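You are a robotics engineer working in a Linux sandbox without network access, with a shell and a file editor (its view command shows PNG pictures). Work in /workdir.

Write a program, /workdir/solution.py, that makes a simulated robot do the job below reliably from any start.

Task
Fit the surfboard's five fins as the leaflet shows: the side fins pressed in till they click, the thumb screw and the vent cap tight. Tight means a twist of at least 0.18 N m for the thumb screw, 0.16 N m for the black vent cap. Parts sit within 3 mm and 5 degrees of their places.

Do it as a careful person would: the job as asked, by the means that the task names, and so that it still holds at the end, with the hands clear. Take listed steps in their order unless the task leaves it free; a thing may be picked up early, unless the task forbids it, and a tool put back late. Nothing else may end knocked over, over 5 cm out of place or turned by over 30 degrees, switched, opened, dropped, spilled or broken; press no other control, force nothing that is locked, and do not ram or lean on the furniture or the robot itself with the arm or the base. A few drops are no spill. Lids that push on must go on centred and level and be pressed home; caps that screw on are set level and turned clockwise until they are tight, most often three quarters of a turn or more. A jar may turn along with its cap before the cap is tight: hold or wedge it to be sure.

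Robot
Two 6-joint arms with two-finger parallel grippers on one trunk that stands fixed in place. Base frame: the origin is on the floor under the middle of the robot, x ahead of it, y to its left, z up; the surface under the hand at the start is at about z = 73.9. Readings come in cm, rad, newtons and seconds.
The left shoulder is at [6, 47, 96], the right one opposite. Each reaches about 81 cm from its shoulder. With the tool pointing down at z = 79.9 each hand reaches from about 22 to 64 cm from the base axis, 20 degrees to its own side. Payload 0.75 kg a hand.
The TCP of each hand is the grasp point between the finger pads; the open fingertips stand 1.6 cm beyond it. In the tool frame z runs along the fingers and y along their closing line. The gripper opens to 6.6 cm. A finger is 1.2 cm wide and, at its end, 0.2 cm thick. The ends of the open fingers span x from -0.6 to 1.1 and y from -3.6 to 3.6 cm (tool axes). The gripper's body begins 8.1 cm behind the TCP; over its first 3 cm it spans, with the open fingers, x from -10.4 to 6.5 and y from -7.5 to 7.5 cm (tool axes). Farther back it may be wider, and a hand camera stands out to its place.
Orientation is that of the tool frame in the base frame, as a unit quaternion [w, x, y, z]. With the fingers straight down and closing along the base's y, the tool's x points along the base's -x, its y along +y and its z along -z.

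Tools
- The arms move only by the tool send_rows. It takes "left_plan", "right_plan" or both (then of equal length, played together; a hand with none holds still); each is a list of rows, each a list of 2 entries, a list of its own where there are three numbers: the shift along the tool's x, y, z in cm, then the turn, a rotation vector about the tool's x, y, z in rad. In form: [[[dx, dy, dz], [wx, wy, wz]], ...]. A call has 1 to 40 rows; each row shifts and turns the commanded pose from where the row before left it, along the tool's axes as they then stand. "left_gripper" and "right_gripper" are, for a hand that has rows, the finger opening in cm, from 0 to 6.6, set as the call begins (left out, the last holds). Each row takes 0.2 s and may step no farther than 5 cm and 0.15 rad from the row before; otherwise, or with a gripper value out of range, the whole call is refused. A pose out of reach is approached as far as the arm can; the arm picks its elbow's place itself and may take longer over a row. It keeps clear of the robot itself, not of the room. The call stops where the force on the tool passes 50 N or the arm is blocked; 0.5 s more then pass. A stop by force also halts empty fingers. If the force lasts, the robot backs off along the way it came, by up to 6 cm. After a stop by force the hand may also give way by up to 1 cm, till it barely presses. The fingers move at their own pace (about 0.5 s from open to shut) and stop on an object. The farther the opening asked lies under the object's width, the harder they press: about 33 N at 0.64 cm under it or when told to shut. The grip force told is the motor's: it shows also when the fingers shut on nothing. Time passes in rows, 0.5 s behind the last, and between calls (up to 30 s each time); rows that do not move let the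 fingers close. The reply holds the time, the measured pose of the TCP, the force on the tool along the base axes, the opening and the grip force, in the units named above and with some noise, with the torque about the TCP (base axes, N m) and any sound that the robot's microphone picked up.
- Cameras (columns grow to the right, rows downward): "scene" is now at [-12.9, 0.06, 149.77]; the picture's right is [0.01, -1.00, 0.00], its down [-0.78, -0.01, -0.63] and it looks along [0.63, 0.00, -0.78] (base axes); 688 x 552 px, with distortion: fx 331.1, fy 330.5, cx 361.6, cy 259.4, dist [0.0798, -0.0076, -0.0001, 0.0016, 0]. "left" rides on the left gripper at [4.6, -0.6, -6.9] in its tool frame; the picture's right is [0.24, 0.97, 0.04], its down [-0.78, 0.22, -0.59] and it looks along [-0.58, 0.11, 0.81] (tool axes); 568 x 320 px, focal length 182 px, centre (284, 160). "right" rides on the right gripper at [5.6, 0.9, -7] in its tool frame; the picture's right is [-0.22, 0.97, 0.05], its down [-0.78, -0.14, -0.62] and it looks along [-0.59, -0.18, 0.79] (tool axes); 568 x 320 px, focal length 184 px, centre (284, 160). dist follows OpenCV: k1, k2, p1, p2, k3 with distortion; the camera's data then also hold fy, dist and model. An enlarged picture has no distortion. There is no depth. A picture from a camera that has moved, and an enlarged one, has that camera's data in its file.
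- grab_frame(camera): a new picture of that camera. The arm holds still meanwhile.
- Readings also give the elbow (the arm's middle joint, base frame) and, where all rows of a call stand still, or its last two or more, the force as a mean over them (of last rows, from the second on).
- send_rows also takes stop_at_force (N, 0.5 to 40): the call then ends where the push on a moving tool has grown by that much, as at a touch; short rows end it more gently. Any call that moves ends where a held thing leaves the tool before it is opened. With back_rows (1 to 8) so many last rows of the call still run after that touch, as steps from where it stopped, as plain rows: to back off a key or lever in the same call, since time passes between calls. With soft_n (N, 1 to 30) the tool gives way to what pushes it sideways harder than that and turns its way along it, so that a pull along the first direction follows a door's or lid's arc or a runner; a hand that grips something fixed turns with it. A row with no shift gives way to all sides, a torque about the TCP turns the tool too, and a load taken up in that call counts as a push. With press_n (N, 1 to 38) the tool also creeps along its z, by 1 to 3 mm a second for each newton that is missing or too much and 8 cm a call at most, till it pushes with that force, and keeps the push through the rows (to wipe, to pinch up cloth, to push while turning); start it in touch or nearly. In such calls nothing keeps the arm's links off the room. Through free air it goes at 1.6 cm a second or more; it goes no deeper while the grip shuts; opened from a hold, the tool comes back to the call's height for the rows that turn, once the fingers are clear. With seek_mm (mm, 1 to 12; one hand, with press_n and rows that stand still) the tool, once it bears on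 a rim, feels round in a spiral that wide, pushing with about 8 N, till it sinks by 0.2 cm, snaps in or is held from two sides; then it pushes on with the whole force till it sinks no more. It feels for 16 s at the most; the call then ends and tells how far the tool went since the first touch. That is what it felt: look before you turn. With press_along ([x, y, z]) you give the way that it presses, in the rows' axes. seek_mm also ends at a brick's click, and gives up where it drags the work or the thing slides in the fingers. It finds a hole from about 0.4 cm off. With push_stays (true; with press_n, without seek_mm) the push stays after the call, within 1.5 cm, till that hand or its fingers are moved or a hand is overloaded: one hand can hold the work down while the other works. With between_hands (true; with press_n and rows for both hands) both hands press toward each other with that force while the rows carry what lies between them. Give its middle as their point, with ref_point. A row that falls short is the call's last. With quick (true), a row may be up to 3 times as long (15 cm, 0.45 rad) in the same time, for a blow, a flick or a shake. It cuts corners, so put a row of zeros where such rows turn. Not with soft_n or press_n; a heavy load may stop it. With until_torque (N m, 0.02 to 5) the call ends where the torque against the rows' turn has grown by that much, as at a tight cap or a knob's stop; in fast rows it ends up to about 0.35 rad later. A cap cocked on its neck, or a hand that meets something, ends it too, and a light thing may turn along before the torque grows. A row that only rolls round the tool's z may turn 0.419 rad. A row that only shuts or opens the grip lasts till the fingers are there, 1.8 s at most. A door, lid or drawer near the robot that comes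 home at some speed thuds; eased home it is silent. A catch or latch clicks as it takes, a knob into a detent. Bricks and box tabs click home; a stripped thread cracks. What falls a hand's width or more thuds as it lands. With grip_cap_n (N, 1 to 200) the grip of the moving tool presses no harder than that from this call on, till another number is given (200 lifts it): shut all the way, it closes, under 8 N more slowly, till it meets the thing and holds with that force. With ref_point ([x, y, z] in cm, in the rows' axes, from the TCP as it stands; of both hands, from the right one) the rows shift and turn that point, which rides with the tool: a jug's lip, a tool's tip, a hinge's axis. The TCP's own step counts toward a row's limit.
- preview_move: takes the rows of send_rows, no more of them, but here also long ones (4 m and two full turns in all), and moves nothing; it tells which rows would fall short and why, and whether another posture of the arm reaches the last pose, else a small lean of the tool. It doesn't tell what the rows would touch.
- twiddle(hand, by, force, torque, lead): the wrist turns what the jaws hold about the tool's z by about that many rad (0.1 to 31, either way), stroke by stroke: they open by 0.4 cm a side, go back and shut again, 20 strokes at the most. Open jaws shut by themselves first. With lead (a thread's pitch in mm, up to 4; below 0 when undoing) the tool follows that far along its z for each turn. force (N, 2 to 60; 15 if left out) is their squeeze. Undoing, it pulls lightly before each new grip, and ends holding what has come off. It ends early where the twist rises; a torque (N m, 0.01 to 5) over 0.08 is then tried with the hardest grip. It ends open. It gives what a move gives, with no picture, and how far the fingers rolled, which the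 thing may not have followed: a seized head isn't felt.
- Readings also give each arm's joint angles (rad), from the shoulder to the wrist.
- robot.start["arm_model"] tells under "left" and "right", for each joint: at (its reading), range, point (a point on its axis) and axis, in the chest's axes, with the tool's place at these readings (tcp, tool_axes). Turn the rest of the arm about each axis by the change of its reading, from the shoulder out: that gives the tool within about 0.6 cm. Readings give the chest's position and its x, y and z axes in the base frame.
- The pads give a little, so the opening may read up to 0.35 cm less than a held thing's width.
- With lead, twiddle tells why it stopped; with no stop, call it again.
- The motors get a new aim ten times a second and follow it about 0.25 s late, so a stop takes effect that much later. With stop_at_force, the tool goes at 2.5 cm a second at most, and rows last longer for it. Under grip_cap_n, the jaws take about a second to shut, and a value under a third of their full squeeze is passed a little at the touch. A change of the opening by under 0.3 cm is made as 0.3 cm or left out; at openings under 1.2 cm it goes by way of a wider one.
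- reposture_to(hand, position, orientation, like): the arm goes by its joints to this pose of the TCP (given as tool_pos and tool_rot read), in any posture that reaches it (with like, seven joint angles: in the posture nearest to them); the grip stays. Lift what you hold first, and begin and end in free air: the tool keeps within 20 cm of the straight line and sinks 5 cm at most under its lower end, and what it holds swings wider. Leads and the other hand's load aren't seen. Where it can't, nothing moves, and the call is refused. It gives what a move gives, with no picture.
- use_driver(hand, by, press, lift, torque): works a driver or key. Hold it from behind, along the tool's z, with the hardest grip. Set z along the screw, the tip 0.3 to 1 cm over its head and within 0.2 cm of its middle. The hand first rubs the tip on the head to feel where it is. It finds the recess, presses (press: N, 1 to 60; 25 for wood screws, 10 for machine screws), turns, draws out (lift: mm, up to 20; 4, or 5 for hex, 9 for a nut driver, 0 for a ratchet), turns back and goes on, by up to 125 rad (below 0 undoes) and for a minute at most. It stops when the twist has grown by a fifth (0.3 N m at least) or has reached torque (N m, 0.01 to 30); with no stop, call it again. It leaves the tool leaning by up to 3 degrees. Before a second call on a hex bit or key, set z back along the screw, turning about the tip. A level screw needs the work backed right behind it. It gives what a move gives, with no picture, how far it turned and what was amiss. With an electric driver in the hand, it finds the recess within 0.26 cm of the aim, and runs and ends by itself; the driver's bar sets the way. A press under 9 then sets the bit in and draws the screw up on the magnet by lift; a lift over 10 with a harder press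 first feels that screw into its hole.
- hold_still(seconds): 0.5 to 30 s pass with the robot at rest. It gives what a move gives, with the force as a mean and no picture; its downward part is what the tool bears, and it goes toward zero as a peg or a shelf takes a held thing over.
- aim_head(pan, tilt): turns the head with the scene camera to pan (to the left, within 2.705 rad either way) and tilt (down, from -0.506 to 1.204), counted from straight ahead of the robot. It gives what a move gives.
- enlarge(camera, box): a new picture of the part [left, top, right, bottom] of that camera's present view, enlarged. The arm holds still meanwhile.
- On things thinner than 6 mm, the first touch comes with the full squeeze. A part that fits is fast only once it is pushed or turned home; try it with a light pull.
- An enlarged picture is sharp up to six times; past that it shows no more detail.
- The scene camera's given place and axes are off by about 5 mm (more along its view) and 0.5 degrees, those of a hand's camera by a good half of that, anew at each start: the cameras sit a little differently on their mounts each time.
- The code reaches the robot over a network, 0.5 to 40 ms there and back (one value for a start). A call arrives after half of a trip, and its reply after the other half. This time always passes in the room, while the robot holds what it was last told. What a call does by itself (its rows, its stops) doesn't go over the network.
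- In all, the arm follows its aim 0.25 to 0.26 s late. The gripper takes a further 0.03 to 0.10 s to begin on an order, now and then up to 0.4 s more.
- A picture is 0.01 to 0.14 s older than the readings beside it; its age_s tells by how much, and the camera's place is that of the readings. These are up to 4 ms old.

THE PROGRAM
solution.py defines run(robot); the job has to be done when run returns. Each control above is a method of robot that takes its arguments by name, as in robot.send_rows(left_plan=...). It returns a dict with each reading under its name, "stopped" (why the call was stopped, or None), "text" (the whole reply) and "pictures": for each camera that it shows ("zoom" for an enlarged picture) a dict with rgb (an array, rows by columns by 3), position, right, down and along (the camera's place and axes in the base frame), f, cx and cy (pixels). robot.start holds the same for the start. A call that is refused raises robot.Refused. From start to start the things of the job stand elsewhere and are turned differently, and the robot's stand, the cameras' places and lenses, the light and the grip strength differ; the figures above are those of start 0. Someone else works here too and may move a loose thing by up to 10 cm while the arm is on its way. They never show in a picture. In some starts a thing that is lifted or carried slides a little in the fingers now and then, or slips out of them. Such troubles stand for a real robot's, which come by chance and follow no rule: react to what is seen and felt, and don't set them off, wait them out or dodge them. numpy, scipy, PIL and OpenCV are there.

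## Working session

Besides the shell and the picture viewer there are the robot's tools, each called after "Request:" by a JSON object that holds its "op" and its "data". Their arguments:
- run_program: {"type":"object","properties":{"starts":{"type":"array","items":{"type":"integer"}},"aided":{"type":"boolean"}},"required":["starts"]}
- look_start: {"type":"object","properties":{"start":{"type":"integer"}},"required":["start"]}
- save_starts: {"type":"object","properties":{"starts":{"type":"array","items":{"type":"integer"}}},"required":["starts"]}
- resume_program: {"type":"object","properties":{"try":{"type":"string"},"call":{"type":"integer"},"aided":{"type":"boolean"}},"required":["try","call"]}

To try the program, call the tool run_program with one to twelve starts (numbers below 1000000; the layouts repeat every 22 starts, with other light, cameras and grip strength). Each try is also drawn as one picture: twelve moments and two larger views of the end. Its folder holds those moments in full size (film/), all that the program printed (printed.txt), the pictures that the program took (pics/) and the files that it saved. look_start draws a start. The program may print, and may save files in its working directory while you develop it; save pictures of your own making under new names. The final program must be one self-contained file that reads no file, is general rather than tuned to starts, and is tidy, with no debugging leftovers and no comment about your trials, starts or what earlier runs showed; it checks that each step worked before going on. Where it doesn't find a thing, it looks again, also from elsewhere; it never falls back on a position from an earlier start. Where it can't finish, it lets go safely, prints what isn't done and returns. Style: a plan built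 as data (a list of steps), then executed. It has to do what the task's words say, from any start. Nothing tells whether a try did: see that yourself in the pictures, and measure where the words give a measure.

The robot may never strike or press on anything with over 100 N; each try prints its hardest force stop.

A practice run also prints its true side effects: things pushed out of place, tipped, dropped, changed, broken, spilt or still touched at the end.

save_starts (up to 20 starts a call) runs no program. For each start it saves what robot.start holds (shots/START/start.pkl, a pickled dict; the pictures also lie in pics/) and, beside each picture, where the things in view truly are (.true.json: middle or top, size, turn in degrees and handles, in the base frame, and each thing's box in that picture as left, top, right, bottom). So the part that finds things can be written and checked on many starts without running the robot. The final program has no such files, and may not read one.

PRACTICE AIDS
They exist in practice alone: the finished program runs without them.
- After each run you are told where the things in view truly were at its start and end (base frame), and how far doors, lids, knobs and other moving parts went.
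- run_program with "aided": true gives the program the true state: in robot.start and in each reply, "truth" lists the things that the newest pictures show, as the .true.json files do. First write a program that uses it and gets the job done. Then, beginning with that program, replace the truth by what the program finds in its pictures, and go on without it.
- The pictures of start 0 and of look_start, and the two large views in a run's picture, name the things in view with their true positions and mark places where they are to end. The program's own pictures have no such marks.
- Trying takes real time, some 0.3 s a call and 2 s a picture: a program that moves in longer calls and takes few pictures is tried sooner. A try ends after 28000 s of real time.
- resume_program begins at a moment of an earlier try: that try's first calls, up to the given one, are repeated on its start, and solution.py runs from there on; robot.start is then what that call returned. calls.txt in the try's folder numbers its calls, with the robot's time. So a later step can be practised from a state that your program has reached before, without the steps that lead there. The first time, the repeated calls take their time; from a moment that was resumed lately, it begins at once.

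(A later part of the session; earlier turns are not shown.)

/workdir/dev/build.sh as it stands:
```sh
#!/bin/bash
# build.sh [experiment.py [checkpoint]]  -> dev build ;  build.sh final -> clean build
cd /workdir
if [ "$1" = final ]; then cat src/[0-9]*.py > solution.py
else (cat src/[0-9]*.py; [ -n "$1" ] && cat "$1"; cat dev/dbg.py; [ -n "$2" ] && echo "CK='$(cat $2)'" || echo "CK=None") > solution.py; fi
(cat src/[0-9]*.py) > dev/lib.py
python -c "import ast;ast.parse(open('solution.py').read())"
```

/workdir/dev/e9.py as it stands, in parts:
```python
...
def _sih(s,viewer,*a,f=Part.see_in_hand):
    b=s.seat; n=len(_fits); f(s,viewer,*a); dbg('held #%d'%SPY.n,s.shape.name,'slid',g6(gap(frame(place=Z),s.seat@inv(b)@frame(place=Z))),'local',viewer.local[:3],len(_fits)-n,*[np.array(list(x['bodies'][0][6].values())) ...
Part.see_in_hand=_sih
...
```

```bash
cd /workdir; cat src/45_part.py src/50_fins.py
```

```text
# ---------------------------------------------------------------- handling

class Part:
    """A loose thing: where it stands, or where it sits in the hand that holds it."""

    def __init__(self, rig, shape, pose):
        self.rig, self.shape, self.arm, self.seat = rig, shape, None, pose

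    @property
    def pose(self):
        return self.arm.pose() @ self.seat if self.arm else self.seat

    def put(self, pose, arm=None):
        self.arm, self.seat = arm, inv(arm.pose()) @ pose if arm else pose

    def hand_for(self, pose):
        """Where the hand has to be for the part to have that pose."""
        return pose @ inv(self.seat)

    def is_in(self, arm):
        return arm.reading("width") > .6 * self.shape.thick

    def check_hold(self, arm):
        if not self.is_in(arm):
            raise Trouble(f"the {arm.side} hand does not hold the {self.shape.title}")

    def see_in_hand(self, viewer, spread, reaches, least=.42):
        """Measure how the part sits in the fingers, in which it may have slid or swung."""
        self.check_hold(self.arm)
        pads = backed(self.arm.pose(), -1)
        slides = [*itertools.product((0, reaches[0], -reaches[0]), (0, reaches[0], -reaches[0]), (0, .2, -.2)),
                  *((0, 0, way * swing) for swing in np.arange(.4, 1.7, .2) for way in (1, -1))]
        guesses = [pads @ frame(turn(swing * Y), (x, 0, z)) @ inv(pads) @ self.pose for x, z, swing in slides]
        body = Body(self.shape, self.pose, spread)
        self.put(self.rig.measure(body, "in the hand", viewer, reaches, least, guesses[1:]), self.arm)

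    def clasp(self, arm):
        pose = self.pose
        arm.grip(0)
        self.check_hold(arm)
        self.put(pose, arm)

    def release(self, opening):
        arm, self.rig.carried = self.arm, None
        self.put(self.pose)
        arm.relax()
        arm.grip(opening)

    def depth(self, mouth):
        """How far the part is below the pose in which it just meets its hole."""
        return mouth[2, 3] - self.pose[2, 3]

    def bear(self, mouth, force, deeper, aside=(0, 0)):
        goal = shifted(mouth, np.r_[aside, -self.depth(mouth) - deeper])
        self.arm.bear([self.hand_for(goal)], force, mouth[:3, 3] - self.shape.depth * Z)
        self.check_hold(self.arm)

    def sink(self, mouth, enough, aside=(0, 0)):
        """Lower the part lightly till it rests on something; tell whether it has sunk enough first."""
        force = 0
        for _ in range(16):
            before = self.depth(mouth)
            self.bear(mouth, force, .25, aside)
            if self.depth(mouth) > enough:
                return True
            if self.depth(mouth) < before + .08:
                force += 2.5
                if force > 5 or self.arm.reading("contact_force")[2] > 5:
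                    break
        return False

    def feel_in(self, mouth, enough, spread):
        """Lower the part into its hole; where it meets the rim, try again beside that."""
        angles = 2.4 * np.arange(8)
        for aside in spread * np.linspace(0, 1, 8)[:, None] * np.c_[np.cos(angles), np.sin(angles)]:
            self.arm.move(self.hand_for(shifted(mouth, np.r_[aside, -self.depth(mouth)])), .3, within=.07)
            if self.sink(mouth, enough, aside):
                return True
            self.bear(mouth, 0, -.25, aside)
        return False

    def lift_off(self, mouth, height):
        self.arm.relax()
        self.arm.move(shifted(self.arm.pose(), (self.depth(mouth) + height) * Z), .4)

    def set_down(self, place):
        """Lower the part onto the surface at that place, and let go."""
        goal = frame(self.pose[:3, :3], place + self.shape.depth * Z)
        self.arm.travel(self.arm.reachable(self.hand_for(shifted(goal, 2 * Z))), place[2] + 18)
        self.sink(frame(goal[:3, :3], np.r_[self.pose[:2, 3], goal[2, 3]]), 1.5)
        self.release(min(6.6, self.shape.thick + 2))


# ---------------------------------------------------------------- fins

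def by_faces(grip):
    """Whether a grip, which is the hand's pose in the fin's frame, closes on the fin's faces or on its edges."""
    return abs(grip[1, 1]) > .7


def opening_for(grip):
    return 3.2 if by_faces(grip) else 4.4


def all_grips(shape):
    """Grips on the faces from all sides, and on the edges of the tip for a fin that lies flat."""
    spots = [shape.spot(*shares) for shares in ((.4, .76), (.03, .43), (-.2, .15), (.27, .15))]
    faces = [backed(hand_pose(spot, yaw, lean), .9) for spot in spots for yaw in (0, 180) for lean in range(15, 360, 20)]
    edges = [frame(turn(side * np.pi / 2 * X), shape.spot(.55, .875))
             @ backed(hand_pose((.1 - shape.thick / 2) * Z, flip + side * 35, lean), 1.65)
             for side in (1, -1) for flip in (0, 180) for lean in (0, 12, -12, 24, -24, 36, -36)]
    return [grip for grip in faces + edges if clearance(grip, opening_for(grip), shape.points) > .25]


def apart(held, grip):
    """The distance between the hand that holds a fin and the one that comes to take it."""
    points = gripper_points(opening_for(grip))
    return min(clearance(backed(grip, back), opening_for(grip), carry(backed(held, gone), points))
               for back, gone in ((0, 0), (3, 0), (0, 3)))


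class FinWork:
    """The right hand takes a fin out of the holder and passes it to the left, which fits it."""

    ROW = [("orange", -12), ("orange", -6), ("yellow", 0), ("yellow", 6), ("red", 12)]
    HOLDER_HEIGHT = 2.6

    def __init__(self, rig):
        self.rig, self.holder, self.slid = rig, None, 0
        self.fitted, self.clicks_before = {}, 0
        self.taken = None       # the fin that has left the holder and is not home yet

    def waiting(self):
        """The fins that are not in their boxes yet, with their poses in the holder; the last is next."""
        return [(Fin(name, self.rig.size, True), frame(place=self.rig.size * y * Y))
                for name, y in self.ROW[:len(self.ROW) - len(self.fitted)]]

    def standing(self):
        """The fins that stand in the holder or in their boxes, with their poses."""
        waiting = self.waiting()[:-1 if self.taken else None]
        return [*((shape, self.holder @ seat) for shape, seat in waiting),
                *((shape, self.rig.seat(box)) for box, shape in self.fitted.items())]

    def obstacles(self):
        """Points all over the fins and their holder."""
        top = self.rig.size * grid((-7.5, -15), (7.5, 15), 0, 1.5).reshape(-1, 3)
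        return np.concatenate([carry(self.holder, top), *(carry(pose, shape.filled()) for shape, pose in self.standing())])

    def find_holder(self):
        rig = self.rig
        places = grid((22, -38), (72, 22), rig.bench + self.HOLDER_HEIGHT * rig.size, .6).reshape(-1, 3)
        turns = turn(rad(np.arange(-150, -29, 4))[:, None] * Z)
        for picture in rig.surveys(np.r_[places - 8 * X, places + 15 * Z]):
            score, holder = search(self.waiting(), [picture], places[~rig.over_board(places, -2)], turns)[0]
            if score > .15:
                self.holder = holder
                with contextlib.suppress(Missing):
                    return self.see_waiting(0)
        raise Missing("no fins are to be seen in the holder")

    def see_waiting(self, index, arm=None):
        """The pose of a waiting fin, which must stand or lean near where the holder was last seen."""
        shape, seat = self.waiting()[index]
        body = Body(shape, self.holder @ seat, (.6, .6, .15, .04, .005, .04))
        leaning = [body.pose @ frame(turn(lean * X)) for lean in (.17, -.17)]
        pose = self.rig.measure(body, "in the holder", arm, guesses=leaning)
        self.holder = upright(np.r_[pose[:2, 3], self.holder[2, 3]], yaw_of(pose)) @ inv(seat)
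        return pose

    def find_fallen(self, shape, near):
        """The pose of a fin that has got loose near that place, however it stands or lies."""
        rig, middle = self.rig, frame(place=-shape.spot(.1, .35))
        places = np.reshape([grid(near[:2] - 23, near[:2] + 23, rig.bench + z, .6) for z in np.arange(.3, 17, .6)], (-1, 3))
        angles = [(yaw, side * roll, pitch) for yaw in range(0, 360, 10) for side in (1, -1)
                  for roll in (6, 25, 45, 65, 87) for pitch in ((-8, 6, 35, 70) if roll < 80 else (0,))]
        for arm in sorted(rig.arms.values(), key=lambda arm: norm(arm.shoulder - near)):
            rig.peer(arm, near)
            pictures = [rig.without_hands(rig.look(camera, places)) for camera in ("scene", arm.side)]
            for picture, (other, pose) in itertools.product(pictures, self.standing()):
                picture.hide(carry(pose, other.points))
            shown = [sample(blurred(np.nan_to_num(shape.likeness(each.rgb), nan=.3), 6), each.project(places))
                     for each in pictures]
            likely = places[np.argsort(np.nan_to_num(shown).prod(0))[-1500:]]
            found = search([(shape, middle)], pictures, likely, Rotation.from_euler("ZXY", angles, True).as_matrix())
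            try:
                return self.see_fallen(shape, arm, *(pose @ middle for _, pose in found[:8]))
            except Missing:
                continue
            finally:
                rig.park(arm)
        raise Missing(f"the {shape.title} is lost")

    def see_fallen(self, shape, arm, pose, *guesses):
        spread, least = ((1., .2), .55) if guesses else ((.3, .03), .42)
        return self.rig.measure(Body(shape, pose, spread), "where it fell", arm, (1.8, 1.2, .8, .5, .3, .15), least, guesses)

    def room(self, arm, hand, opening, obstacles):
        """The least distance (cm) from things and from the joints' ends as the hand comes up to that pose."""
        rig, hands = self.rig, [backed(hand, back) for back in (1, 3.5, 6)]
        points = np.concatenate([carry(each, gripper_points(opening)) for each in hands])
        heights = points[:, 2] - np.where(rig.over_board(points, .5), rig.board[2, 3], rig.bench)
        return min(30 * arm.leeway(hand, hands[-1]), heights.min(), *(clearance(each, opening, obstacles) for each in hands))

    def way_out(self, shape, pose):
        """The fin's poses out of its slot, out from under the board, and up."""
        risen = shifted(pose if tilt_of(pose) > .3 else upright(pose[:3, 3], yaw_of(pose)), (shape.depth + .7) * Z)
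        ways = turn(np.arange(8)[:, None] * np.pi / 4 * Z) @ self.rig.board[:3, 0]
        for drawn in (shifted(risen, by * way) for by in itertools.count() for way in ways):
            if risen[2, 3] > self.rig.board[2, 3] or not self.rig.over_board(carry(drawn, shape.points), 1.5).any():
                return [risen, drawn, shifted(drawn, 14 * Z)]

    def pick_grip(self, shape, pose, spare):
        """The right hand's leeway and pose at the tip of a fin that stands there."""
        hands = [pose @ backed(hand_pose(shape.spot(.4, .76), 180, lean), .9) for lean in (55, 60, 50, 65, 45, 70, 40)]
        return max(((min(.05, self.rig.right.leeway(hand, backed(hand, 5), spare=spare)), hand) for hand in hands),
                   key=lambda choice: choice[0])

    def grasp(self, fin, arm, grip, see):
        """Take hold of the fin; see() gives its pose once the hand is near."""
        over = self.rig.bench + (30 if self.taken else 22)
        arm.travel(backed(fin.pose @ grip, 6), over, opening_for(grip))
        for back in (5, 0):
            fin.put(see())
            arm.move(backed(fin.pose @ grip, back), 1., within=.15)
        fin.clasp(arm)
        return fin

    def grasp_waiting(self, index):
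        rig = self.rig
        fin = Part(rig, Fin(self.waiting()[index][0].name, rig.size), self.see_waiting(index))
        leeway, hand = self.pick_grip(fin.shape, fin.pose, .4)
        if leeway < 0:
            raise Trouble(f"the {fin.shape.title} is out of reach")
        return self.grasp(fin, rig.right, inv(fin.pose) @ hand, lambda: self.see_waiting(index, rig.right))

    def grasp_fallen(self, fin, wanted):
        """Take a fin that has got loose with the hand and the grip that lead most easily to the wanted one."""
        fin.put(self.find_fallen(fin.shape, fin.pose[:3, 3]))
        obstacles, best = self.obstacles(), (0, None, None)
        for arm, grip in itertools.product(self.rig.arms.values(), all_grips(fin.shape)):
            hand = fin.pose @ grip
            worth = (1 if by_faces(grip) else .7 * grip[1, 2] ** 2) * (1 - .2 * hand[2, 2])
            room = min(1, self.room(arm, hand, opening_for(grip), obstacles))
            if room * worth > best[0]:
                ease, passes = self.passes(fin.shape, arm, grip, wanted)
                best = max(best, (min(room, ease) * worth * .8 ** len(passes), arm, grip), key=lambda choice: choice[0])
        _, arm, grip = best
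        if arm is None:
            raise Trouble(f"the {fin.shape.title} lies out of reach")
        return self.grasp(fin, arm, grip, lambda: self.see_fallen(fin.shape, arm, fin.pose))

    def slide_holder(self, fin, by):
        """Slide the holder along its row by a fin that stands in it."""
        way = by * self.holder[:3, 1]
        fin.arm.move(shifted(fin.arm.pose(), way), .4)
        self.holder, self.slid = shifted(self.holder, way), self.slid + by

    def draw_near(self):
        """Bring the next fin within the right hand's reach."""
        arm, (shape, _), pose = self.rig.right, self.waiting()[-1], self.see_waiting(-1)
        if self.pick_grip(shape, pose, .9)[0] < 0:
            nearer = (by for by in range(12) if self.pick_grip(shape, shifted(pose, -by * pose[:3, 1]), 2.5)[0] > 0)
            by = next(nearer, 12)
            handle = self.grasp_waiting(0)
            self.slide_holder(handle, -by)
            handle.release(opening_for(handle.seat))
            arm.move(backed(arm.pose(), 6), 1.)
            self.rig.park(arm)
            self.find_holder()

    def pick(self, wanted):
        """Lift the next fin out of the holder, or from where it has fallen."""
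        if self.taken:
            fin = self.grasp_fallen(self.taken, wanted)
        else:
            self.find_holder()
            self.draw_near()
            fin = self.grasp_waiting(-1)
            if self.slid and len(self.waiting()) == 1:
                self.slide_holder(fin, -self.slid)
        self.rig.carried = self.taken = fin
        risen, drawn, high = map(fin.hand_for, self.way_out(fin.shape, fin.pose))
        fin.arm.move(risen, .4, within=.3)
        fin.arm.move(drawn, 1.)
        fin.arm.move(fin.arm.reachable(high), 2.)
        return fin

    def see_held(self, fin, viewer):
        """Measure how the fin sits in the hand; held by its faces, it can only slide and swing in the pads' plane."""
        reaches = (1.8, 1.2, .8, .5, .3, .15)
        if not by_faces(fin.seat):
            return fin.see_in_hand(viewer, (.5, .1), reaches)
        normal = fin.seat[:3, 1] * np.sign(fin.seat[1, 1])
        fin.seat = frame(turn(np.cross(normal, Y)) @ fin.seat[:3, :3], fin.seat[:3, 3] * (1, 0, 1))
        if viewer is not fin.arm:
            return fin.see_in_hand(viewer, (.5, .1, .5, .015, .1, .015), reaches)
        fin.see_in_hand(None, (.5, .02, .5, .005, .1, .005), reaches)
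        body = Body(fin.shape, fin.pose, (.2, .1, .2, .008, .03, .008))
        fin.put(self.rig.measure(body, "in the hand", viewer, (.2, .15, .15)), viewer)

    def passes(self, shape, arm, held, wanted):
        """The room between the hands, and the grips by which they take the fin in turn till the left has it as wanted."""
        if arm is self.rig.right:
            return apart(held, wanted), [wanted]
        if norm(gap(held, wanted)[:3]) < 2 and norm(gap(held, wanted)[3:]) < .3:
            return np.inf, []
        choices = ((min(apart(held, grip), apart(grip, wanted)), [grip, wanted]) for grip in all_grips(shape) if by_faces(grip))
        return max(choices, key=lambda choice: choice[0])

    def meeting(self, fin, grip):
        """The fin's pose between the hands, in which each comes at it from its own side."""
        rig, obstacles = self.rig, self.obstacles()
        grips = {fin.arm: inv(fin.seat), rig.other(fin.arm): grip}
        poses = []
        for height, ahead in itertools.product((18.5, 24, 30), (0, .3, .6)):
            ways = unit(np.array([(ahead, -.57, -.82), (ahead, .82, -.57)]))
            axes = Rotation.align_vectors(ways, [grips[rig.left][:3, 2], grips[rig.right][:3, 2]])[0].as_matrix()
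            middle = fin.shape.spot(0, .45)
            poses.append(frame(axes, (37, 6, rig.bench + height) + middle) @ frame(place=-middle))
        return max(poses, key=lambda pose: min(2, *(self.room(arm, pose @ each, 3, obstacles) for arm, each in grips.items())))

    def hand_over(self, fin, grip):
        rig, giver, taker = self.rig, fin.arm, self.rig.other(fin.arm)
        meeting = self.meeting(fin, grip)
        giver.move(fin.hand_for(meeting), 2.)
        taker.travel(backed(meeting @ grip, 10), rig.bench + 29, opening_for(grip))
        self.see_held(fin, taker)
        taker.move(backed(fin.pose @ grip, 6), 1., within=.2)
        taker.move(fin.pose @ grip, 1.)
        self.see_held(fin, taker)
        taker.move(fin.pose @ grip, .5, within=.12)
        opening = opening_for(fin.seat)
        fin.clasp(taker)
        giver.grip(opening)
        giver.move(backed(giver.pose(), 7), 1.5)
        rig.park(giver)

    def lean_needed(self, pose, grip):
        """The least tilt of the fin toward the robot with which the left hand gets it to the pose."""
        for tilt in rad(np.arange(0, 25, .5)):
            hand = pose @ frame(turn(X * tilt)) @ grip
            if self.rig.left.leeway(hand, shifted(hand, 2.5 * Z)) > 0:
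                break
        return tilt

    def grip_for(self, shape, box):
        grips = [backed(hand_pose(shape.spot(.03, .43), 0, lean), .9) for lean in (35, 30, 40, 45, 50)]
        return min(grips, key=lambda grip: self.lean_needed(self.rig.seat(box), grip))

    def mouth(self, fin, box):
        """The pose in which the held fin's tab meets its slot."""
        seat = self.rig.seat(box)
        return seat @ frame(turn(X * self.lean_needed(seat, inv(fin.seat)))) @ frame(place=fin.shape.depth * Z)

    def set_in(self, fin, box):
        """Bring the tab over its slot and feel it in; if one end catches, try again nearer the other."""
        rig, arm, along = self.rig, self.rig.left, 0
        hand = fin.hand_for(self.mouth(fin, box))
        arm.travel(shifted(hand, 2 * Z), hand[2, 3] + 15 * rig.size)
        self.see_held(fin, arm)
        for spread in (.2, .3, .4):
            arm.move(fin.hand_for(shifted(self.mouth(fin, box), .9 * Z)), .5, within=.12)
            self.see_held(fin, arm)
            mouth = self.mouth(fin, box) @ frame(place=along * X)
            arm.move(fin.hand_for(shifted(mouth, .3 * Z)), .5, within=.08)
            if fin.feel_in(mouth, .45, spread):
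                fin.sink(mouth, fin.shape.depth + .2)
                self.see_held(fin, arm)
                pitch = gap(mouth, fin.pose)[3:] @ mouth[:3, 1]
                if self.clicked or (abs(pitch) < rad(3) and fin.depth(mouth) > .4):
                    return mouth
                along += np.clip(3 * pitch, -.15, .15)
            fin.lift_off(mouth, .9)
        raise Trouble(f"the {fin.shape.title} does not go into its box")

    @property
    def clicked(self):
        return self.rig.link.clicks > self.clicks_before

    def let_stand(self, fin, box):
        """Let go of the fin in its slot; one that leans is nudged upright with the open fingers."""
        arm, seat = self.rig.left, self.rig.seat(box)
        hand, leans = arm.pose(), tilt_of(fin.pose) > .03
        between = carry(shifted(seat, (fin.pose - seat)[2, 3] * Z) @ inv(fin.seat), Z)
        opening = opening_for(fin.seat)
        fin.release(1.7)
        if leans:
            turns = (turn(seat[:3, 0] * more) @ hand[:3, :3] for more in rad(np.arange(0, 15, .5)))
            goals = (frame(axes, between - axes[:, 2]) for axes in turns)
            arm.move(next((goal for goal in goals if arm.leeway(goal) > 0), hand), .2, within=.12)
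        arm.grip(opening)
        back = np.cross(seat[:3, 1], np.cross(seat[:3, 1], arm.pose()[:3, 2]))
        arm.move(arm.reachable(shifted(arm.pose(), 7 * back), 0), 1.)

    def insert(self, box):
        """Bring the next fin and stand it in its box."""
        rig, (shape, _) = self.rig, self.waiting()[-1]
        if rig.carried or not self.taken or not self.stands(self.misfit(shape, box)):
            wanted = self.grip_for(shape, box)
            fin = rig.carried or self.pick(wanted)
            if not by_faces(fin.seat):
                self.see_held(fin, fin.arm)
            for grip in self.passes(fin.shape, fin.arm, inv(fin.seat), wanted)[1]:
                self.hand_over(fin, grip)
            self.clicks_before = rig.link.clicks
            mouth = self.set_in(fin, box)
            for force in (5,) if box == "centre" or tilt_of(mouth) > .03 else (5, 10, 15, 20):
                if not self.clicked:
                    fin.bear(mouth, force, .1)
            self.let_stand(fin, box)
        self.fitted[box], self.taken = shape, None

    def misfit(self, shape, box):
        """How far the fin in the box is shifted along and turned about each of its axes, or None if none is there."""
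        body = Body(shape, self.rig.seat(box), (.1, .03, .5, .03, .05, .01))
        leaning = [body.pose @ frame(turn(lean * X), .4 * Z) for lean in (.15, -.15)]
        self.rig.park(self.rig.left)
        with contextlib.suppress(Missing):
            pose = self.rig.measure(body, "in its box", None, (1.2, .8, .5, .3, .15), guesses=leaning)
            return abs(gap(frame(), inv(self.rig.seat(box)) @ pose))

    @staticmethod
    def stands(misfit):
        """Whether a fin is so far in its slot that a press from above takes it home."""
        return misfit is not None and (misfit < (.5, .4, 1.1, rad(14), rad(5), rad(4))).all()

    def press_on_top(self, shape, box, forces):
        """Press the fin down with the shut fingers on its edge above the tab, till it clicks."""
        arm, seat, spot = self.rig.left, self.rig.seat(box), shape.spot(.14, .805)
        hands = [seat @ hand_pose(spot, -90, -lean) @ frame(place=(-.3, 0, -1.65)) for lean in range(40)]
        hand = max(hands, key=lambda each: min(.08, arm.leeway(each, shifted(each, 3 * Z))))
        arm.travel(shifted(hand, 3 * Z), hand[2, 3] + 5, 0)
        arm.move(shifted(hand, .9 * Z), .5, within=.08)
        for force in (0, 0, 1, 2, *forces):
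            if not self.clicked and arm.reading("contact_force")[2] < 38:
                arm.bear([shifted(hand, (arm.pose()[2, 3] - hand[2, 3] - .2) * Z)], force, carry(seat, spot))
        arm.relax()
        arm.move(shifted(hand, 3 * Z), 1.)

    def press_home(self, box, clicks):
        """Make sure that the fin is all the way in and, if its box has a catch, that this has clicked."""
        if box not in self.fitted:
            self.insert(box)
        shape = self.fitted[box]
        for presses in range(3):
            misfit = self.misfit(shape, box)
            if not self.stands(misfit):
                break
            if norm(misfit[:3]) < .3 and norm(misfit[3:]) < rad(4) and (self.clicked or presses == 2 or not clicks):
                return
            if presses < 2:
                self.clicks_before = self.rig.link.clicks
                self.press_on_top(shape, box, range(5, 36 if clicks else 16, 5))
        del self.fitted[box]
        self.taken = Part(self.rig, Fin(shape.name, shape.size), self.rig.seat(box))
        raise Trouble(f"the {shape.title} is not home")
```

```bash
cd /workdir; cat src/60_knobs.py src/70_plan.py; cat dev/sm.sh; cat dev/ed.py
```

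```text
# ---------------------------------------------------------------- thumb screw and vent cap

class KnobWork:
    """The right hand stands the screw holder on the board's tail, where the left can reach the knobs."""

    STANDS = [(4, -9), (6, -8.5), (8, -8), (1.5, -9.5), (9.5, -7.5)]     # in the board's frame
    HOLD = np.array([.22, 0, 1.25])     # a held knob's middle in the tool frame
    # A knob follows a twist slowly. It is tight once it has borne, for so many steps, that much more than is asked.
    PROOFS = [(50, .16), (120, .09), (200, .05), (400, 0)]

    def __init__(self, rig, fins):
        self.rig, self.fins = rig, fins
        self.waiting, self.block, self.home = list(Block.SEATS), None, None
        self.height = None      # of the knob that stands in its hole

    def stored(self, name):
        """A knob and its pose in the holder."""
        knob = Knob(name, self.rig.size)
        return knob, frame(place=knob.size * Block.SEATS[name] * X + knob.stored * Z)

    def find_holder(self):
        """Look for the holder where it was last, then all over the bench and the board's tail."""
        rig = self.rig
        if self.block:
            with contextlib.suppress(Missing):
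                return self.see_holder(self.block)
        shape = self.block.shape if self.block else Block(rig.size)
        places = grid((22, -50), (74, 30 if self.block else 12), rig.bench + shape.depth, .5).reshape(-1, 3)
        places[rig.over_board(places), 2] = rig.board[2, 3] + shape.depth
        parts = [*map(self.stored, self.waiting), *[(shape, frame())] * bool(self.block)]
        for picture in rig.surveys(places):
            guesses = [search(parts, [picture], places, turn(rad(first + np.arange(0, 45, 7.5))[:, None] * Z), .3)[0]
                       for first in range(0, 360, 45)]
            for _, pose in sorted(guesses, key=lambda guess: -guess[0]):
                with contextlib.suppress(Missing):
                    self.see_holder(Part(rig, shape, pose))
                    shape.colour = sample(blurred(picture.rgb, 1.5), picture.project(self.block.pose[:3, 3]))
                    return
        raise Missing("the screw holder is not to be seen")

    def see_holder(self, block, arm=None):
        """Correct the standing holder's pose; with the arm over it, that must be known well."""
        spread, reaches, least = (.15, (.5, .3, .15), .3) if arm else (.5, (1.2, .8, .5, .3, .15), .6)
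        body = Body(block.shape, block.pose, (spread, spread, .05, .005, .005, spread / 5))
        pose = self.rig.measure(body, "where it was", arm, reaches, least)
        block.put(upright(pose[:3, 3], yaw_of(pose)))
        self.block = block

    def grip_on_holder(self, along, lean, side):
        """The right hand's pose across the holder, with the fingertips just clear of what it stands on."""
        hand = hand_pose(0 * X, 180, lean, side)
        tips = carry(hand, np.concatenate([corners(loft)[:4] for loft in gripper_lofts(6.6)[:2]]))
        return shifted(hand, along * X - np.r_[tips[:, :2].mean(0), tips[:, 2].min() + self.block.shape.depth - .35])

    def plan_move(self, start, goals):
        """The room (cm) that the best way of moving the holder leaves, its grip and its goal."""
        arm, obstacles = self.rig.right, self.fins.obstacles()

        def room(hand):
            hands = [shifted(hand, up * Z) for up in (0, 3, 6, 9)]
            return min(1.8, 30 * arm.leeway(*hands[:2]), *(clearance(each, 6.6, obstacles) for each in hands))

        best = -np.inf, None, None
        for side, along, lean in itertools.product((0, 7, -7, 14, -14), (0, -2, 2, -4, 4), (-20, -30, -10, -40, 0, -48, 10)):
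            grip = self.grip_on_holder(along, lean, side)
            flaw = .05 * abs(side) + .05 * abs(along) + .003 * abs(lean + 20)
            at_start = room(start @ grip) if 1.8 - flaw > best[0] else -np.inf
            for rank, goal in enumerate(goals):
                if at_start - flaw - .02 * rank > best[0]:
                    best = max(best, (min(at_start, room(goal @ grip)) - flaw - .02 * rank, grip, goal),
                               key=lambda choice: choice[0])
        return best

    def move_holder(self, grip, goal):
        rig, arm, block = self.rig, self.rig.right, self.block
        over = rig.bench + 19.5 * rig.size
        if not rig.carried:
            arm.travel(arm.reachable(shifted(block.pose @ grip, 6 * Z), 0), over, 6.6)
            for _ in range(2):
                self.see_holder(block, arm)
                arm.move(shifted(block.pose @ grip, 3 * Z), 1., within=.12)
            arm.move(block.pose @ grip, .6, within=.15)
            block.clasp(arm)
            rig.carried, self.home = block, block.pose if self.home is None else self.home
        if norm(goal[:3, 3] - block.pose[:3, 3]) > 4:
            arm.move(shifted(arm.pose(), 3 * Z), .6)
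            arm.travel(block.hand_for(shifted(goal, 2.5 * Z)), over, step=1.5)
            block.see_in_hand(arm, (.5, .15, .3, .02, .1, .02), (.8, .5, .3, .15), 0)
        arm.move(block.hand_for(shifted(goal, .6 * Z)), .4, within=.2)
        block.sink(goal, .8)
        block.release(6.6)
        block.put(upright(np.r_[block.pose[:2, 3], goal[2, 3]], yaw_of(block.pose)))
        arm.move(shifted(arm.pose(), 3.5 * Z), .6)
        rig.park(arm)
        with contextlib.suppress(Missing):
            self.see_holder(block)

    def beside(self, pose):
        """Poses of the holder that are a little farther from the fins."""
        return [nudged(pose, np.r_[2.8 * self.fins.holder[:3, 0], rad(yaw) * Z]) for yaw in (0, 15, -15)]

    def fetch_holder(self):
        rig = self.rig
        stands = [rig.board @ upright(rig.size * np.array([x, y, Block.HEIGHT]), np.pi) for x, y in self.STANDS]
        over_screw = self.stored("screw")[1] @ hand_pose((self.HOLD[2] + 3) * Z, 180)
        stands = [stand for stand in stands if rig.left.leeway(stand @ over_screw) > .05] or stands
        if rig.carried:
            return self.move_holder(None, max(stands, key=lambda stand: rig.right.leeway(self.block.hand_for(stand))))
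        rig.park(rig.right)
        self.fins.find_holder()
        self.find_holder()
        room, grip, stand = self.plan_move(self.block.pose, stands)
        for enough in (.9, .3, 0):
            if room < enough:
                aside = max(self.beside(self.block.pose), key=lambda pose: self.plan_move(pose, stands)[0])
                self.move_holder(*self.plan_move(self.block.pose, [aside])[1:])
                room, grip, stand = self.plan_move(self.block.pose, stands)
        self.move_holder(grip, stand)

    def return_holder(self):
        if self.rig.carried:
            return self.move_holder(None, self.beside(self.home)[0])
        self.fins.find_holder()
        self.find_holder()
        room, grip, goal = self.plan_move(self.block.pose, [self.home])
        if room < .9:
            room, grip, goal = self.plan_move(self.block.pose, [self.home, *self.beside(self.home)])
        self.move_holder(grip, goal)

    @staticmethod
    def hand_at(place, yaw, hold=HOLD):
        return hand_pose(place, yaw) @ frame(place=-hold)

    def best_yaw(self, place, rise):
        """For the left hand round a knob there: clear of the fins, with both cameras' views apart."""
        arm, obstacles = self.rig.left, self.fins.obstacles()
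        to_head = unit(self.rig.head[:3, 3] - place)
        sight = place + np.arange(3, 25, .5)[:, None] * to_head

        def merit(yaw):
            hands = self.hand_at(place, yaw), self.hand_at(place + rise * Z, yaw)
            apart = norm(unit((hands[0] @ arm.eye)[:3, 3] - place) - to_head)
            return (min(1.5, 20 * arm.leeway(*hands), clearance(hands[0], 4.5, obstacles))
                    + .3 * min(clearance(hand, 3, sight) for hand in hands) + .6 * min(apart, .8))

        return max(range(0, 360, 10), key=merit)

    def pick(self, name):
        rig, arm = self.rig, self.rig.left
        shape, seat = self.stored(name)
        self.find_holder()
        spread, reaches = (.4, .4, .05, .01, .01, .001), (.6, .4, .25, .15)
        pose = rig.measure(Body(shape, self.block.pose @ seat, spread), "in its holder", None, reaches)
        yaw = self.best_yaw(pose[:3, 3], 2)
        arm.travel(self.hand_at(pose[:3, 3] + 3 * Z, yaw), rig.board[2, 3] + 17, shape.thick + 1.6)
        for height in (1.5, 0, 0):
            pose = rig.measure(Body(shape, pose, spread), "in its holder", arm, reaches)
            arm.move(self.hand_at(pose[:3, 3] + height * Z, yaw), .5, within=.07)
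        knob = Part(rig, shape, pose)
        knob.clasp(arm)
        rig.carried = knob
        arm.move(shifted(arm.pose(), 2.5 * Z), .3)
        return knob

    def rim_of(self, name):
        """The top of a knob's hole; the thumb screw's leads through the red fin's plate."""
        return self.rig.seat(name)[:3, 3] + Fin.PLATE[3] * self.rig.size * (name == "screw") * Z

    def set_in(self, knob):
        rig, arm, shape = self.rig, self.rig.left, knob.shape
        place = self.rim_of(shape.name) + shape.depth * Z
        plate = self.rim_of(shape.name)[2] - rig.board[2, 3]
        mouth = upright(place, yaw_of(self.hand_at(place, self.best_yaw(place, -1)) @ knob.seat))
        self.height = place[2] - plate - .4
        arm.travel(knob.hand_for(shifted(mouth, 2 * Z)), rig.board[2, 3] + 19)
        arm.move(knob.hand_for(shifted(mouth, .8 * Z)), .5, within=.12)
        for spread in (.15, .2, .3):
            knob.see_in_hand(arm, (.2, .2, .2, .02, .02, .001), (.6, .4, .25, .15), .3)
            arm.move(knob.hand_for(shifted(mouth, .3 * Z)), .5, within=.07)
            if knob.feel_in(mouth, plate + .2, spread):
                return knob.sink(mouth, 1.6)
            knob.lift_off(mouth, .8)
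        raise Trouble(f"the {shape.title} does not go into its hole")

    def insert(self, name):
        """Bring the knob from the holder and stand it in its hole."""
        try:
            knob = self.rig.carried or self.pick(name)
        except Missing:
            if self.height is None:
                raise
            self.see_set(Knob(name, self.rig.size))
        else:
            self.set_in(knob)
            self.height = knob.pose[2, 3]
            knob.release(knob.shape.thick + 1.3)
        self.waiting.remove(name)

    def see_set(self, shape, arm=None):
        """Where the knob is that stands in its hole."""
        pose = frame(place=np.r_[self.rig.seat(shape.name)[:2, 3], self.height])
        pose = self.rig.measure(Body(shape, pose, (.03, .03, .3, .001, .001, .001)), "in its hole", arm, (.5, .3, .15))
        self.height = pose[2, 3]
        return pose[:3, 3]

    @staticmethod
    def is_loose(felt):
        return max(felt[-5:], default=0) < .1

    def is_tight(self, felt, torque):
        return any(len(felt) >= count and np.mean(felt[-count:]) > torque + margin for count, margin in self.PROOFS)

    def stroke(self, knob, hold, torque, felt):
        """Turn the held knob clockwise: fast till it resists, then in small steps whose torques go into felt."""
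        arm, end = knob.arm, knob.arm.low[5] + .05
        arm.relax(2 * self.is_loose(felt))
        if self.is_loose(felt) and arm.roll_to(end, hold, .1, until_torque=.09):
            return
        place, step = knob.pose[:3, 3], .04
        for count in range(60):
            arm.roll_to(arm.command[5] - step, hold, rest=5)
            felt.append(arm.reading("ft_torque")[2])
            step = np.clip((min(max(felt[-12:]) + .07, torque + .26) - felt[-1]) / 6, 0, .04)
            wandered, loose = norm(knob.pose[:3, 3] - place) > .25, count > 5 and self.is_loose(felt)
            if wandered or loose or arm.command[5] < end or self.is_tight(felt, torque):
                return

    def tighten(self, name, torque):
        """Screw the knob down stroke by stroke; once it resists, grip it as deep as the fingertips allow."""
        rig, arm, shape, felt = self.rig, self.rig.left, Knob(name, self.rig.size), []
        place = np.r_[rig.seat(name)[:2, 3], self.height]
        if norm(arm.pose()[:3, 3] - place) > 3:
            arm.travel(self.hand_at(place + 1.5 * Z, self.best_yaw(place, 1)), rig.board[2, 3] + 19, shape.thick + 1.3)
        looking = arm.joints()[5]

        def centre(height, hold=self.HOLD, within=None):
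            arm.move(self.hand_at(place + height * Z, np.degrees(yaw_of(arm.pose())), hold), .3, within=within)

        for _ in range(40):
            place, hold = self.see_set(shape, arm), self.HOLD
            if not self.is_loose(felt):
                hold = np.r_[hold[:2], np.clip(1.92 + self.rim_of(name)[2] - place[2], .7, hold[2])]
            if norm(carry(arm.pose(), self.HOLD) - place - .3 * Z) > .35:
                centre(.3, within=.15)
            arm.roll_to(arm.high[5] - .08, 0 * X)
            centre(0, hold, .07)
            knob = Part(rig, shape, frame(place=place))
            knob.clasp(arm)
            self.stroke(knob, hold, torque, felt)
            arm.grip(shape.thick + 1.5)
            if self.is_tight(felt, torque):
                self.height = None
                arm.move(shifted(arm.pose(), 4 * Z), 1.)
                return rig.park(arm)
            centre(.3)
            arm.roll_to(looking, 0 * X)
        raise Trouble(f"the {shape.title} does not come tight")


# ---------------------------------------------------------------- the job

ATTEMPTS = 4


def make_plan(rig, fins, knobs):
    """The steps in the leaflet's order: what each is called, what does it, and with which arguments."""
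    plan = [
        ("find the board", rig.find_board, ()),
        ("calibrate the left arm", rig.calibrate, ("left",)),
        ("calibrate the right arm", rig.calibrate, ("right",)),
        ("set the red centre fin in", fins.insert, ("centre",)),
        ("seat the red centre fin", fins.press_home, ("centre", False)),
        ("bring the screw holder within reach", knobs.fetch_holder, ()),
        ("set the thumb screw in", knobs.insert, ("screw",)),
        ("tighten the thumb screw", knobs.tighten, ("screw", .18)),
        ("set the vent cap in", knobs.insert, ("vent",)),
        ("tighten the vent cap", knobs.tighten, ("vent", .16)),
        ("put the screw holder back", knobs.return_holder, ()),
    ]
    for box in ("far rear", "near rear", "far front", "near front"):
        plan += [(f"set the {box} fin in", fins.insert, (box,)),
                 (f"press the {box} fin till it clicks", fins.press_home, (box, True))]
    return plan


def carry_out(rig, title, action, arguments):
    """Do one step; after a trouble, draw the hands back and go on from what is then seen."""
    for _ in range(ATTEMPTS):
        try:
            action(*arguments)
            return True
        except Trouble as trouble:
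            print(f"{title}: {trouble}")
        with contextlib.suppress(Trouble):
            rig.draw_back()
    return False


def let_go(rig):
    """Lower what is still carried onto the board, open the fingers and take the hands away."""
    with contextlib.suppress(Trouble):
        if rig.carried:
            rig.carried.set_down(carry(rig.board, rig.size * np.array([6, -7, 0])))
        rig.draw_back()


def run(robot):
    rig = Rig(robot)
    fins = FinWork(rig)
    plan = make_plan(rig, fins, KnobWork(rig, fins))
    for number, step in enumerate(plan):
        if not carry_out(rig, *step):
            let_go(rig)
            print("Not done: " + "; ".join(title for title, _, _ in plan[number:]) + ".")
            return
    print("All five fins are fitted, and the thumb screw and the vent cap are tight.")
#!/bin/bash
# per-step call counts
for d in /workdir/runs/$1_start*; do echo -n "${d##*start}: "; grep -E '^(STEP|TROUBLE)' $d/out.txt | awk '{n=substr($2,2); if(NR>1) printf "%d ", n-p; if($1=="TROUBLE") printf "T "; p=n}'; echo; done
def sub(f,old,new,count=1):
    p='/workdir/'+f if '/' in f else __import__('glob').glob('/workdir/src/'+f+'*')[0]; s=open(p).read()
    assert old in s,(f,old[:60]); open(p,'w').write(s.replace(old,new) if count==0 else s.replace(old,new,count))
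def between(f,a,b,new):
    p='/workdir/'+f if '/' in f else __import__('glob').glob('/workdir/src/'+f+'*')[0]; s=open(p).read()
    i=s.index(a); j=s.index(b,i+1) if b else len(s); open(p,'w').write(s[:i]+new+s[j:])
```

```bash
cd /workdir; sed -i "s/'local',viewer.local\[:3\]/'local',viewer and viewer.local[:3]/" dev/e5.py dev/e9.py; grep -n "viewer and" dev/e5.py dev/e9.py | cut -c1-80; cat dev/dbg.py; for d in runs/038_*; do echo $d; grep -E "FALLEN|TROUBLE|GAVE|DONE|take" $d/out.txt | cut -c1-170; done
```

```text
dev/e5.py:15:    b=s.seat; n=len(_fits); f(s,viewer,*a); dbg('held #%d'%SPY.n,s.
dev/e9.py:15:    b=s.seat; n=len(_fits); f(s,viewer,*a); dbg('held #%d'%SPY.n,s.


# ================= development only
import pickle as _pk, time as _time, os as _os, traceback as _tb
np.set_printoptions(precision=2, suppress=True, linewidth=250)
_out = None
def dbg(*a):
    global _out
    if _out is None: _out = open('out.txt', 'w')
    print(' '.join(' '.join(('%.2f' % x) if isinstance(x, float) else str(x) for x in a).split()), file=_out, flush=True)
def g6(v): return str(np.asarray(v[:3])) + str(np.degrees(v[3:]).round(1))
def p6(M): return str(M[:3, 3]) + str(Rotation.from_matrix(M[:3, :3]).as_euler('ZYX', True).round(1))
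class Spy:
    def __init__(s, robot):
        s._r = robot; s.start = robot.start; s.Refused = robot.Refused; s.n = 0; s.truth = robot.start.get('truth'); s.log = []
    def __getattr__(s, name):
        def call(**kw):
            r = getattr(s._r, name)(**kw); s.n += 1
            if r.get('truth') is not None: s.truth = r['truth']
            k = dict(r); k['pictures'] = {c: {a: (cv2.imencode('.jpg', b, [cv2.IMWRITE_JPEG_QUALITY, 97, cv2.IMWRITE_JPEG_SAMPLING_FACTOR, cv2.IMWRITE_JPEG_SAMPLING_FACTOR_444])[1] if a == 'rgb' else b) for a, b in p.items()} for c, p in r.get('pictures', {}).items()}
            s.log.append((name, kw, k))
            if name not in ('grab_frame', 'enlarge'):
                extra = [l for l in r['text'].split('\n') if not l.startswith(('left_', 'right_', 'chest', 'head', 'clock', 'left joints', 'right joints'))]
                if extra: dbg('   #%d' % s.n, name, extra)
            return r
        return call
SPY = None
_fit = fit_outlines
_fits = []
def fit_outlines(pictures, bodies, reaches, camera_spread=None):
    before = [p.pose for p in pictures]; start = [b.pose for b in bodies]
    cams = _fit(pictures, bodies, reaches, camera_spread)
    if SPY: _fits.append(dict(n=SPY.n, pics=[(p.n, p.camera, b, p.pose) for p, b in zip(pictures, before)], reaches=reaches, cs=camera_spread,
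        bodies=[(type(b.shape).__name__, getattr(b.shape, 'name', '')+'!'*getattr(b.shape,'seated',0), getattr(b.shape, 'size', None), s0, b.pose, b.spread, dict(b.seen)) for b, s0 in zip(bodies, start)]))
    return cams
_pi = Picture.__init__
def _pinit(s, camera, data): _pi(s, camera, data); s.n = SPY.n if SPY else 0
Picture.__init__ = _pinit
_bi = Boxes.__init__
def _binit(s, size): _bi(s, size); s.size = size
Boxes.__init__ = _binit
def st(arm, tag=''):
    dbg('#%d' % SPY.n, tag, arm.side[0], arm.pose()[:3, 3], 'lead', (arm.lead * 1e3).round().astype(int), 'F', arm.reading('contact_force'), 'T', arm.reading('ft_torque'), 'w', arm.reading('width'), arm.reading('finger_force'))
def tr(name):
    return [(t['centre'], t.get('yaw'), t.get('tilt'), t['foot_top_z']) for t in (SPY.truth or []) if name in t['name']]
_run = run
def run(robot):
    global SPY
    SPY = Spy(robot)
    try: _run(SPY)
    except Exception: dbg(_tb.format_exc()); print(_tb.format_exc().strip().split(chr(10))[-1])
    finally:
        dbg('cpu', _time.process_time()); _pk.dump(dict(start=robot.start, log=SPY.log, fits=_fits), open('log.pkl', 'wb'))
def show_cal(r,full=False):
    dbg('size',round(r.size,4)*100,'board',p6(r.board),'bench',r.bench,'head',r.errors[5:11])
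    for s,a in r.arms.items(): dbg(s,'off',np.degrees(a.offset),'flex',np.degrees(a.flex),'eye',g6(gap(r.told_eyes[s],a.eye)))
    res=[]
    for camera,joints,pose,w in r.sightings:
        arm=r.arms.get(camera); e=arm.forward(joints+arm.hidden(joints))@arm.eye if arm else r.head
        m=gap(e,r.board@frame(pose[:3,:3],pose[:3,3]*r.size)); res.append('%s%.1f'%(camera[0],norm(w@m)))
    dbg('res',*res)
import io as _io, base64 as _b64, zlib as _zl
class _P(_pk.Pickler):
    def persistent_id(s, o):
        if isinstance(o, Spy): return 'SPY'
        if isinstance(o, type) and globals().get(o.__name__) is o and o.__module__ == __name__: return o.__name__
        if isinstance(o, np.ndarray) and o.ndim == 3 and o.size > 1e5: return 'NONE'
class _U(_pk.Unpickler):
    def persistent_load(s, k): return None if k == 'NONE' else globals()[k]
def ck(tag, *objs):
    f = _io.BytesIO(); _P(f).dump((SPY.n + SPY.base, objs)); open('ck_%d_%s.bin' % (SPY.n + SPY.base, tag.replace(' ', '_')), 'wb').write(_b64.b64encode(_zl.compress(f.getvalue())))
def restore():
    SPY.base, objs = _U(_io.BytesIO(_zl.decompress(_b64.b64decode(CK)))).load(); return objs
Spy.base = 0
runs/038_start0
take #63 red right [-4.87 -0.1 10.22][179.7 54.9 179.9] 0.70
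take #83 red left [-3.2 -0.02 5.03][ 0.2 -35. -179.9] 0.70
TROUBLE #91 DROP descent ['insert', '_setin']
FALLEN [48.06 24.74 83.85][-86.7 11. -1.9] [-0.55 0.08 0.73] left F 24.06 6.04
take #121 red left [-3.29 -0.2 4.86][ -0.4 -34.9 -179.8] 0.70
Traceback (most recent call last): File "solution.py", line 1868, in run try: _run(SPY) ~~~~^^^^^ File "solution.py", line 1817, in run if not carry_out(r,box,act,args): 
runs/038_start11
take #67 orange right [-4.14 0.15 9.22][-179.2 54.8 -179.4] 0.55
take #94 red right [-5.45 -0.06 10.65][-179.7 55.2 -179.9] 0.70
take #110 red left [-3.61 -0.02 5.29][ 0.1 -35. -179.8] 0.70
TROUBLE #118 DROP descent ['insert', '_setin']
TROUBLE #134 the red fin lies out of reach ['insert', '_pick', 'pick', 'grasp_fallen']
TROUBLE #150 the red fin lies out of reach ['insert', '_pick', 'pick', 'grasp_fallen']
TROUBLE #166 the red fin lies out of reach ['insert', '_pick', 'pick', 'grasp_fallen']
GAVE UP
take #195 yellow right [-3.4 -0.07 7. ][179.4 55.1 179.8] 0.55
take #217 yellow left [-2.68 0.09 3.18][ 0.2 -45. 179.3] 0.55
TROUBLE #226 DROP descent ['insert', '_setin']
TROUBLE #248 the yellow fin is lost ['insert', '_pick', 'pick', 'grasp_fallen', 'find_fallen']
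TROUBLE #270 the yellow fin is lost ['insert', '_pick', 'pick', 'grasp_fallen', 'find_fallen']
TROUBLE #292 the yellow fin is lost ['insert', '_pick', 'pick', 'grasp_fallen', 'find_fallen']
GAVE UP
take #325 yellow right [-3.37 -0.07 7. ][179.6 54.9 179.7] 0.55
take #341 yellow left [-2.26 0.12 3.63][ -0.1 -34.8 179.7] 0.55
TROUBLE #349 DROP descent ['insert', '_setin']
FALLEN [41.59 7.79 76.14][ 89.5 27.4 -73.6] [ 0.48 -0.39 0.74] left F 59.79 0.74
TROUBLE #375 the yellow fin is not to be seen where it fell ['insert', '_pick', 'pick', 'grasp_fallen', '_gr', 'grasp', '<lambda>', 'see_fallen', 'measure']
FALLEN [41.32 7.11 75.91][144.1 66.5 2.1] [ 0.69 -0.26 0.57] left F 41.54 1.56
take #410 yellow left [5.54 0.05 5.25][-180. -24.8 -180. ] 0.55
TROUBLE #425 the yellow fin is not to be seen in the hand ['insert', 'hand_over', 'see_held', '_sih', 'see_in_hand', 'measure']
TROUBLE #440 the yellow fin is not to be seen in the hand ['insert', 'hand_over', 'see_held', '_sih', 'see_in_hand', 'measure']
GAVE UP
take #482 orange right [-4.26 -0. 9.05][ 180. 55.1 -180. ] 0.52
take #499 orange left [-2.79 0. 4.58][ -0.1 -34.8 180. ] 0.55
TROUBLE #507 DROP descent ['insert', '_setin']
TROUBLE #523 the orange fin lies out of reach ['insert', '_pick', 'pick', 'grasp_fallen']
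TROUBLE #539 the orange fin lies out of reach ['insert', '_pick', 'pick', 'grasp_fallen']
TROUBLE #555 the orange fin lies out of reach ['insert', '_pick', 'pick', 'grasp_fallen']
GAVE UP
take #588 orange right [-4.34 0.07 8.97][-179.6 55.3 -179.8] 0.55
take #613 orange left [-2.78 0.03 4.36][ -0.2 -34.7 -179.7] 0.55
TROUBLE #621 DROP descent ['insert', '_setin']
DONE
runs/038_start14
take #67 orange right [-4.33 -0.19 8.95][-179.9 55.1 179.5] 0.55
take #91 red right [-5.22 -0.02 10.43][179.5 55.1 179.5] 0.74
take #112 red left [-3.25 0.04 5.17][ -0.5 -34.8 -179.5] 0.74
TROUBLE #120 DROP descent ['insert', '_setin']
FALLEN [46.45 16.59 84.83][-90.2 2.4 90.4] [-0.79 0.01 0.43] right E 14.26 0.78
take #151 red right [-11.7 -5.4 3.73][-35.7 9.6 -96.8] 3.06
take #175 red left [-3.51 -0.14 5.15][ 0. -34.9 -179.8] 0.74
Traceback (most recent call last): File "solution.py", line 1868, in run try: _run(SPY) ~~~~^^^^^ File "solution.py", line 1817, in run if not carry_out(r,box,act,args): 
runs/038_start16
take #62 red right [-5.18 -0.08 10.48][179.8 54.8 179.9] 0.72
take #80 red left [-3.49 0.04 5.28][ 0.2 -35.1 180. ] 0.72
TROUBLE #88 DROP descent ['insert', '_setin']
Traceback (most recent call last): File "solution.py", line 1868, in run try: _run(SPY) ~~~~^^^^^ File "solution.py", line 1817, in run if not carry_out(r,box,act,args): 
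runs/038_start17
take #69 red right [-5.12 0.06 10.47][179.8 55. 179.8] 0.72
take #87 red left [-3.56 0.17 5.35][ 0.1 -34.9 179.2] 0.72
TROUBLE #95 DROP descent ['insert', '_setin']
TROUBLE #117 the red fin is lost ['insert', '_pick', 'pick', 'grasp_fallen', 'find_fallen']
TROUBLE #139 the red fin is lost ['insert', '_pick', 'pick', 'grasp_fallen', 'find_fallen']
TROUBLE #161 the red fin is lost ['insert', '_pick', 'pick', 'grasp_fallen', 'find_fallen']
GAVE UP
take #192 yellow right [-3.32 -0.09 7.05][179.8 55.2 179.8] 0.55
take #211 yellow left [-2.34 0.05 3.66][ 0.3 -35.2 179.9] 0.55
TROUBLE #219 DROP descent ['insert', '_setin']
TROUBLE #241 the yellow fin is lost ['insert', '_pick', 'pick', 'grasp_fallen', 'find_fallen']
TROUBLE #263 the yellow fin is lost ['insert', '_pick', 'pick', 'grasp_fallen', 'find_fallen']
TROUBLE #285 the yellow fin is lost ['insert', '_pick', 'pick', 'grasp_fallen', 'find_fallen']
GAVE UP
take #319 yellow right [-3.14 -0.09 6.93][-179.9 54.9 179.9] 0.55
take #340 yellow left [-2.24 0.06 3.7 ][ -0.1 -35.1 179.8] 0.55
TROUBLE #348 DROP descent ['insert', '_setin']
FALLEN [40.77 22.47 84.71][-90.6 12.8 0.3] [-0.27 0.2 0.17] left F 22.16 4.38
take #376 yellow left [-2.23 0.03 3.74][ -0.2 -34.8 -179.9] 0.55
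Traceback (most recent call last): File "solution.py", line 1868, in run try: _run(SPY) ~~~~^^^^^ File "solution.py", line 1817, in run if not carry_out(r,box,act,args): 
runs/038_start3
take #63 red right [-5.55 -0.24 10.79][179.2 55.1 179.2] 0.77
take #79 red left [-3.63 -0.07 5.45][ 0.2 -34.9 180. ] 0.77
TROUBLE #87 DROP descent ['insert', '_setin']
FALLEN [52.58 -0.41 81.08][-99.7 74.8 -9.6] [ 1.44 -0.44 -1.2 ] left F 50.04 1.72
TROUBLE #107 the red fin is not to be seen where it fell ['insert', '_pick', 'pick', 'grasp_fallen', '_gr', 'grasp', '<lambda>', 'see_fallen', 'measure']
TROUBLE #124 the red fin lies out of reach ['insert', '_pick', 'pick', 'grasp_fallen']
TROUBLE #140 the red fin lies out of reach ['insert', '_pick', 'pick', 'grasp_fallen']
GAVE UP
TROUBLE #159 the yellow fin is not to be seen in the holder ['insert', '_pick', 'pick', 'draw_near', 'see_waiting', 'measure']
TROUBLE #170 the yellow fin is not to be seen in the holder ['insert', '_pick', 'pick', 'draw_near', 'see_waiting', 'measure']
TROUBLE #181 the yellow fin is not to be seen in the holder ['insert', '_pick', 'pick', 'draw_near', 'see_waiting', 'measure']
TROUBLE #192 the yellow fin is not to be seen in the holder ['insert', '_pick', 'pick', 'draw_near', 'see_waiting', 'measure']
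GAVE UP
take #227 yellow right [-3.18 -0.07 7.35][-179.9 55. -179.7] 0.58
take #251 yellow left [-2.09 -0.07 3.8 ][ 0.1 -34.7 -179.8] 0.58
TROUBLE #259 DROP descent ['insert', '_setin']
take #306 orange right [-4.52 -0.15 9.34][179.7 55.1 179.5] 0.58
take #325 orange left [-3.01 0.02 4.62][ -0.2 -34.7 179.9] 0.61
TROUBLE #333 DROP descent ['insert', '_setin']
Traceback (most recent call last): File "solution.py", line 1868, in run try: _run(SPY) ~~~~^^^^^ File "solution.py", line 1817, in run if not carry_out(r,box,act,args): 
```

```bash
cd /workdir; dev/build.sh dev/e5.py; ls runs/037_start72 | grep -v ck_; tail -3 solution.py | cut -c1-200
```

```text
calls.txt
film
film.png
log.pkl
out.txt
pics
printed.txt
solution.py
    SPY.base, objs = _U(_io.BytesIO(_zl.decompress(_b64.b64decode(CK)))).load(); return objs
Spy.base = 0
CK=None
```

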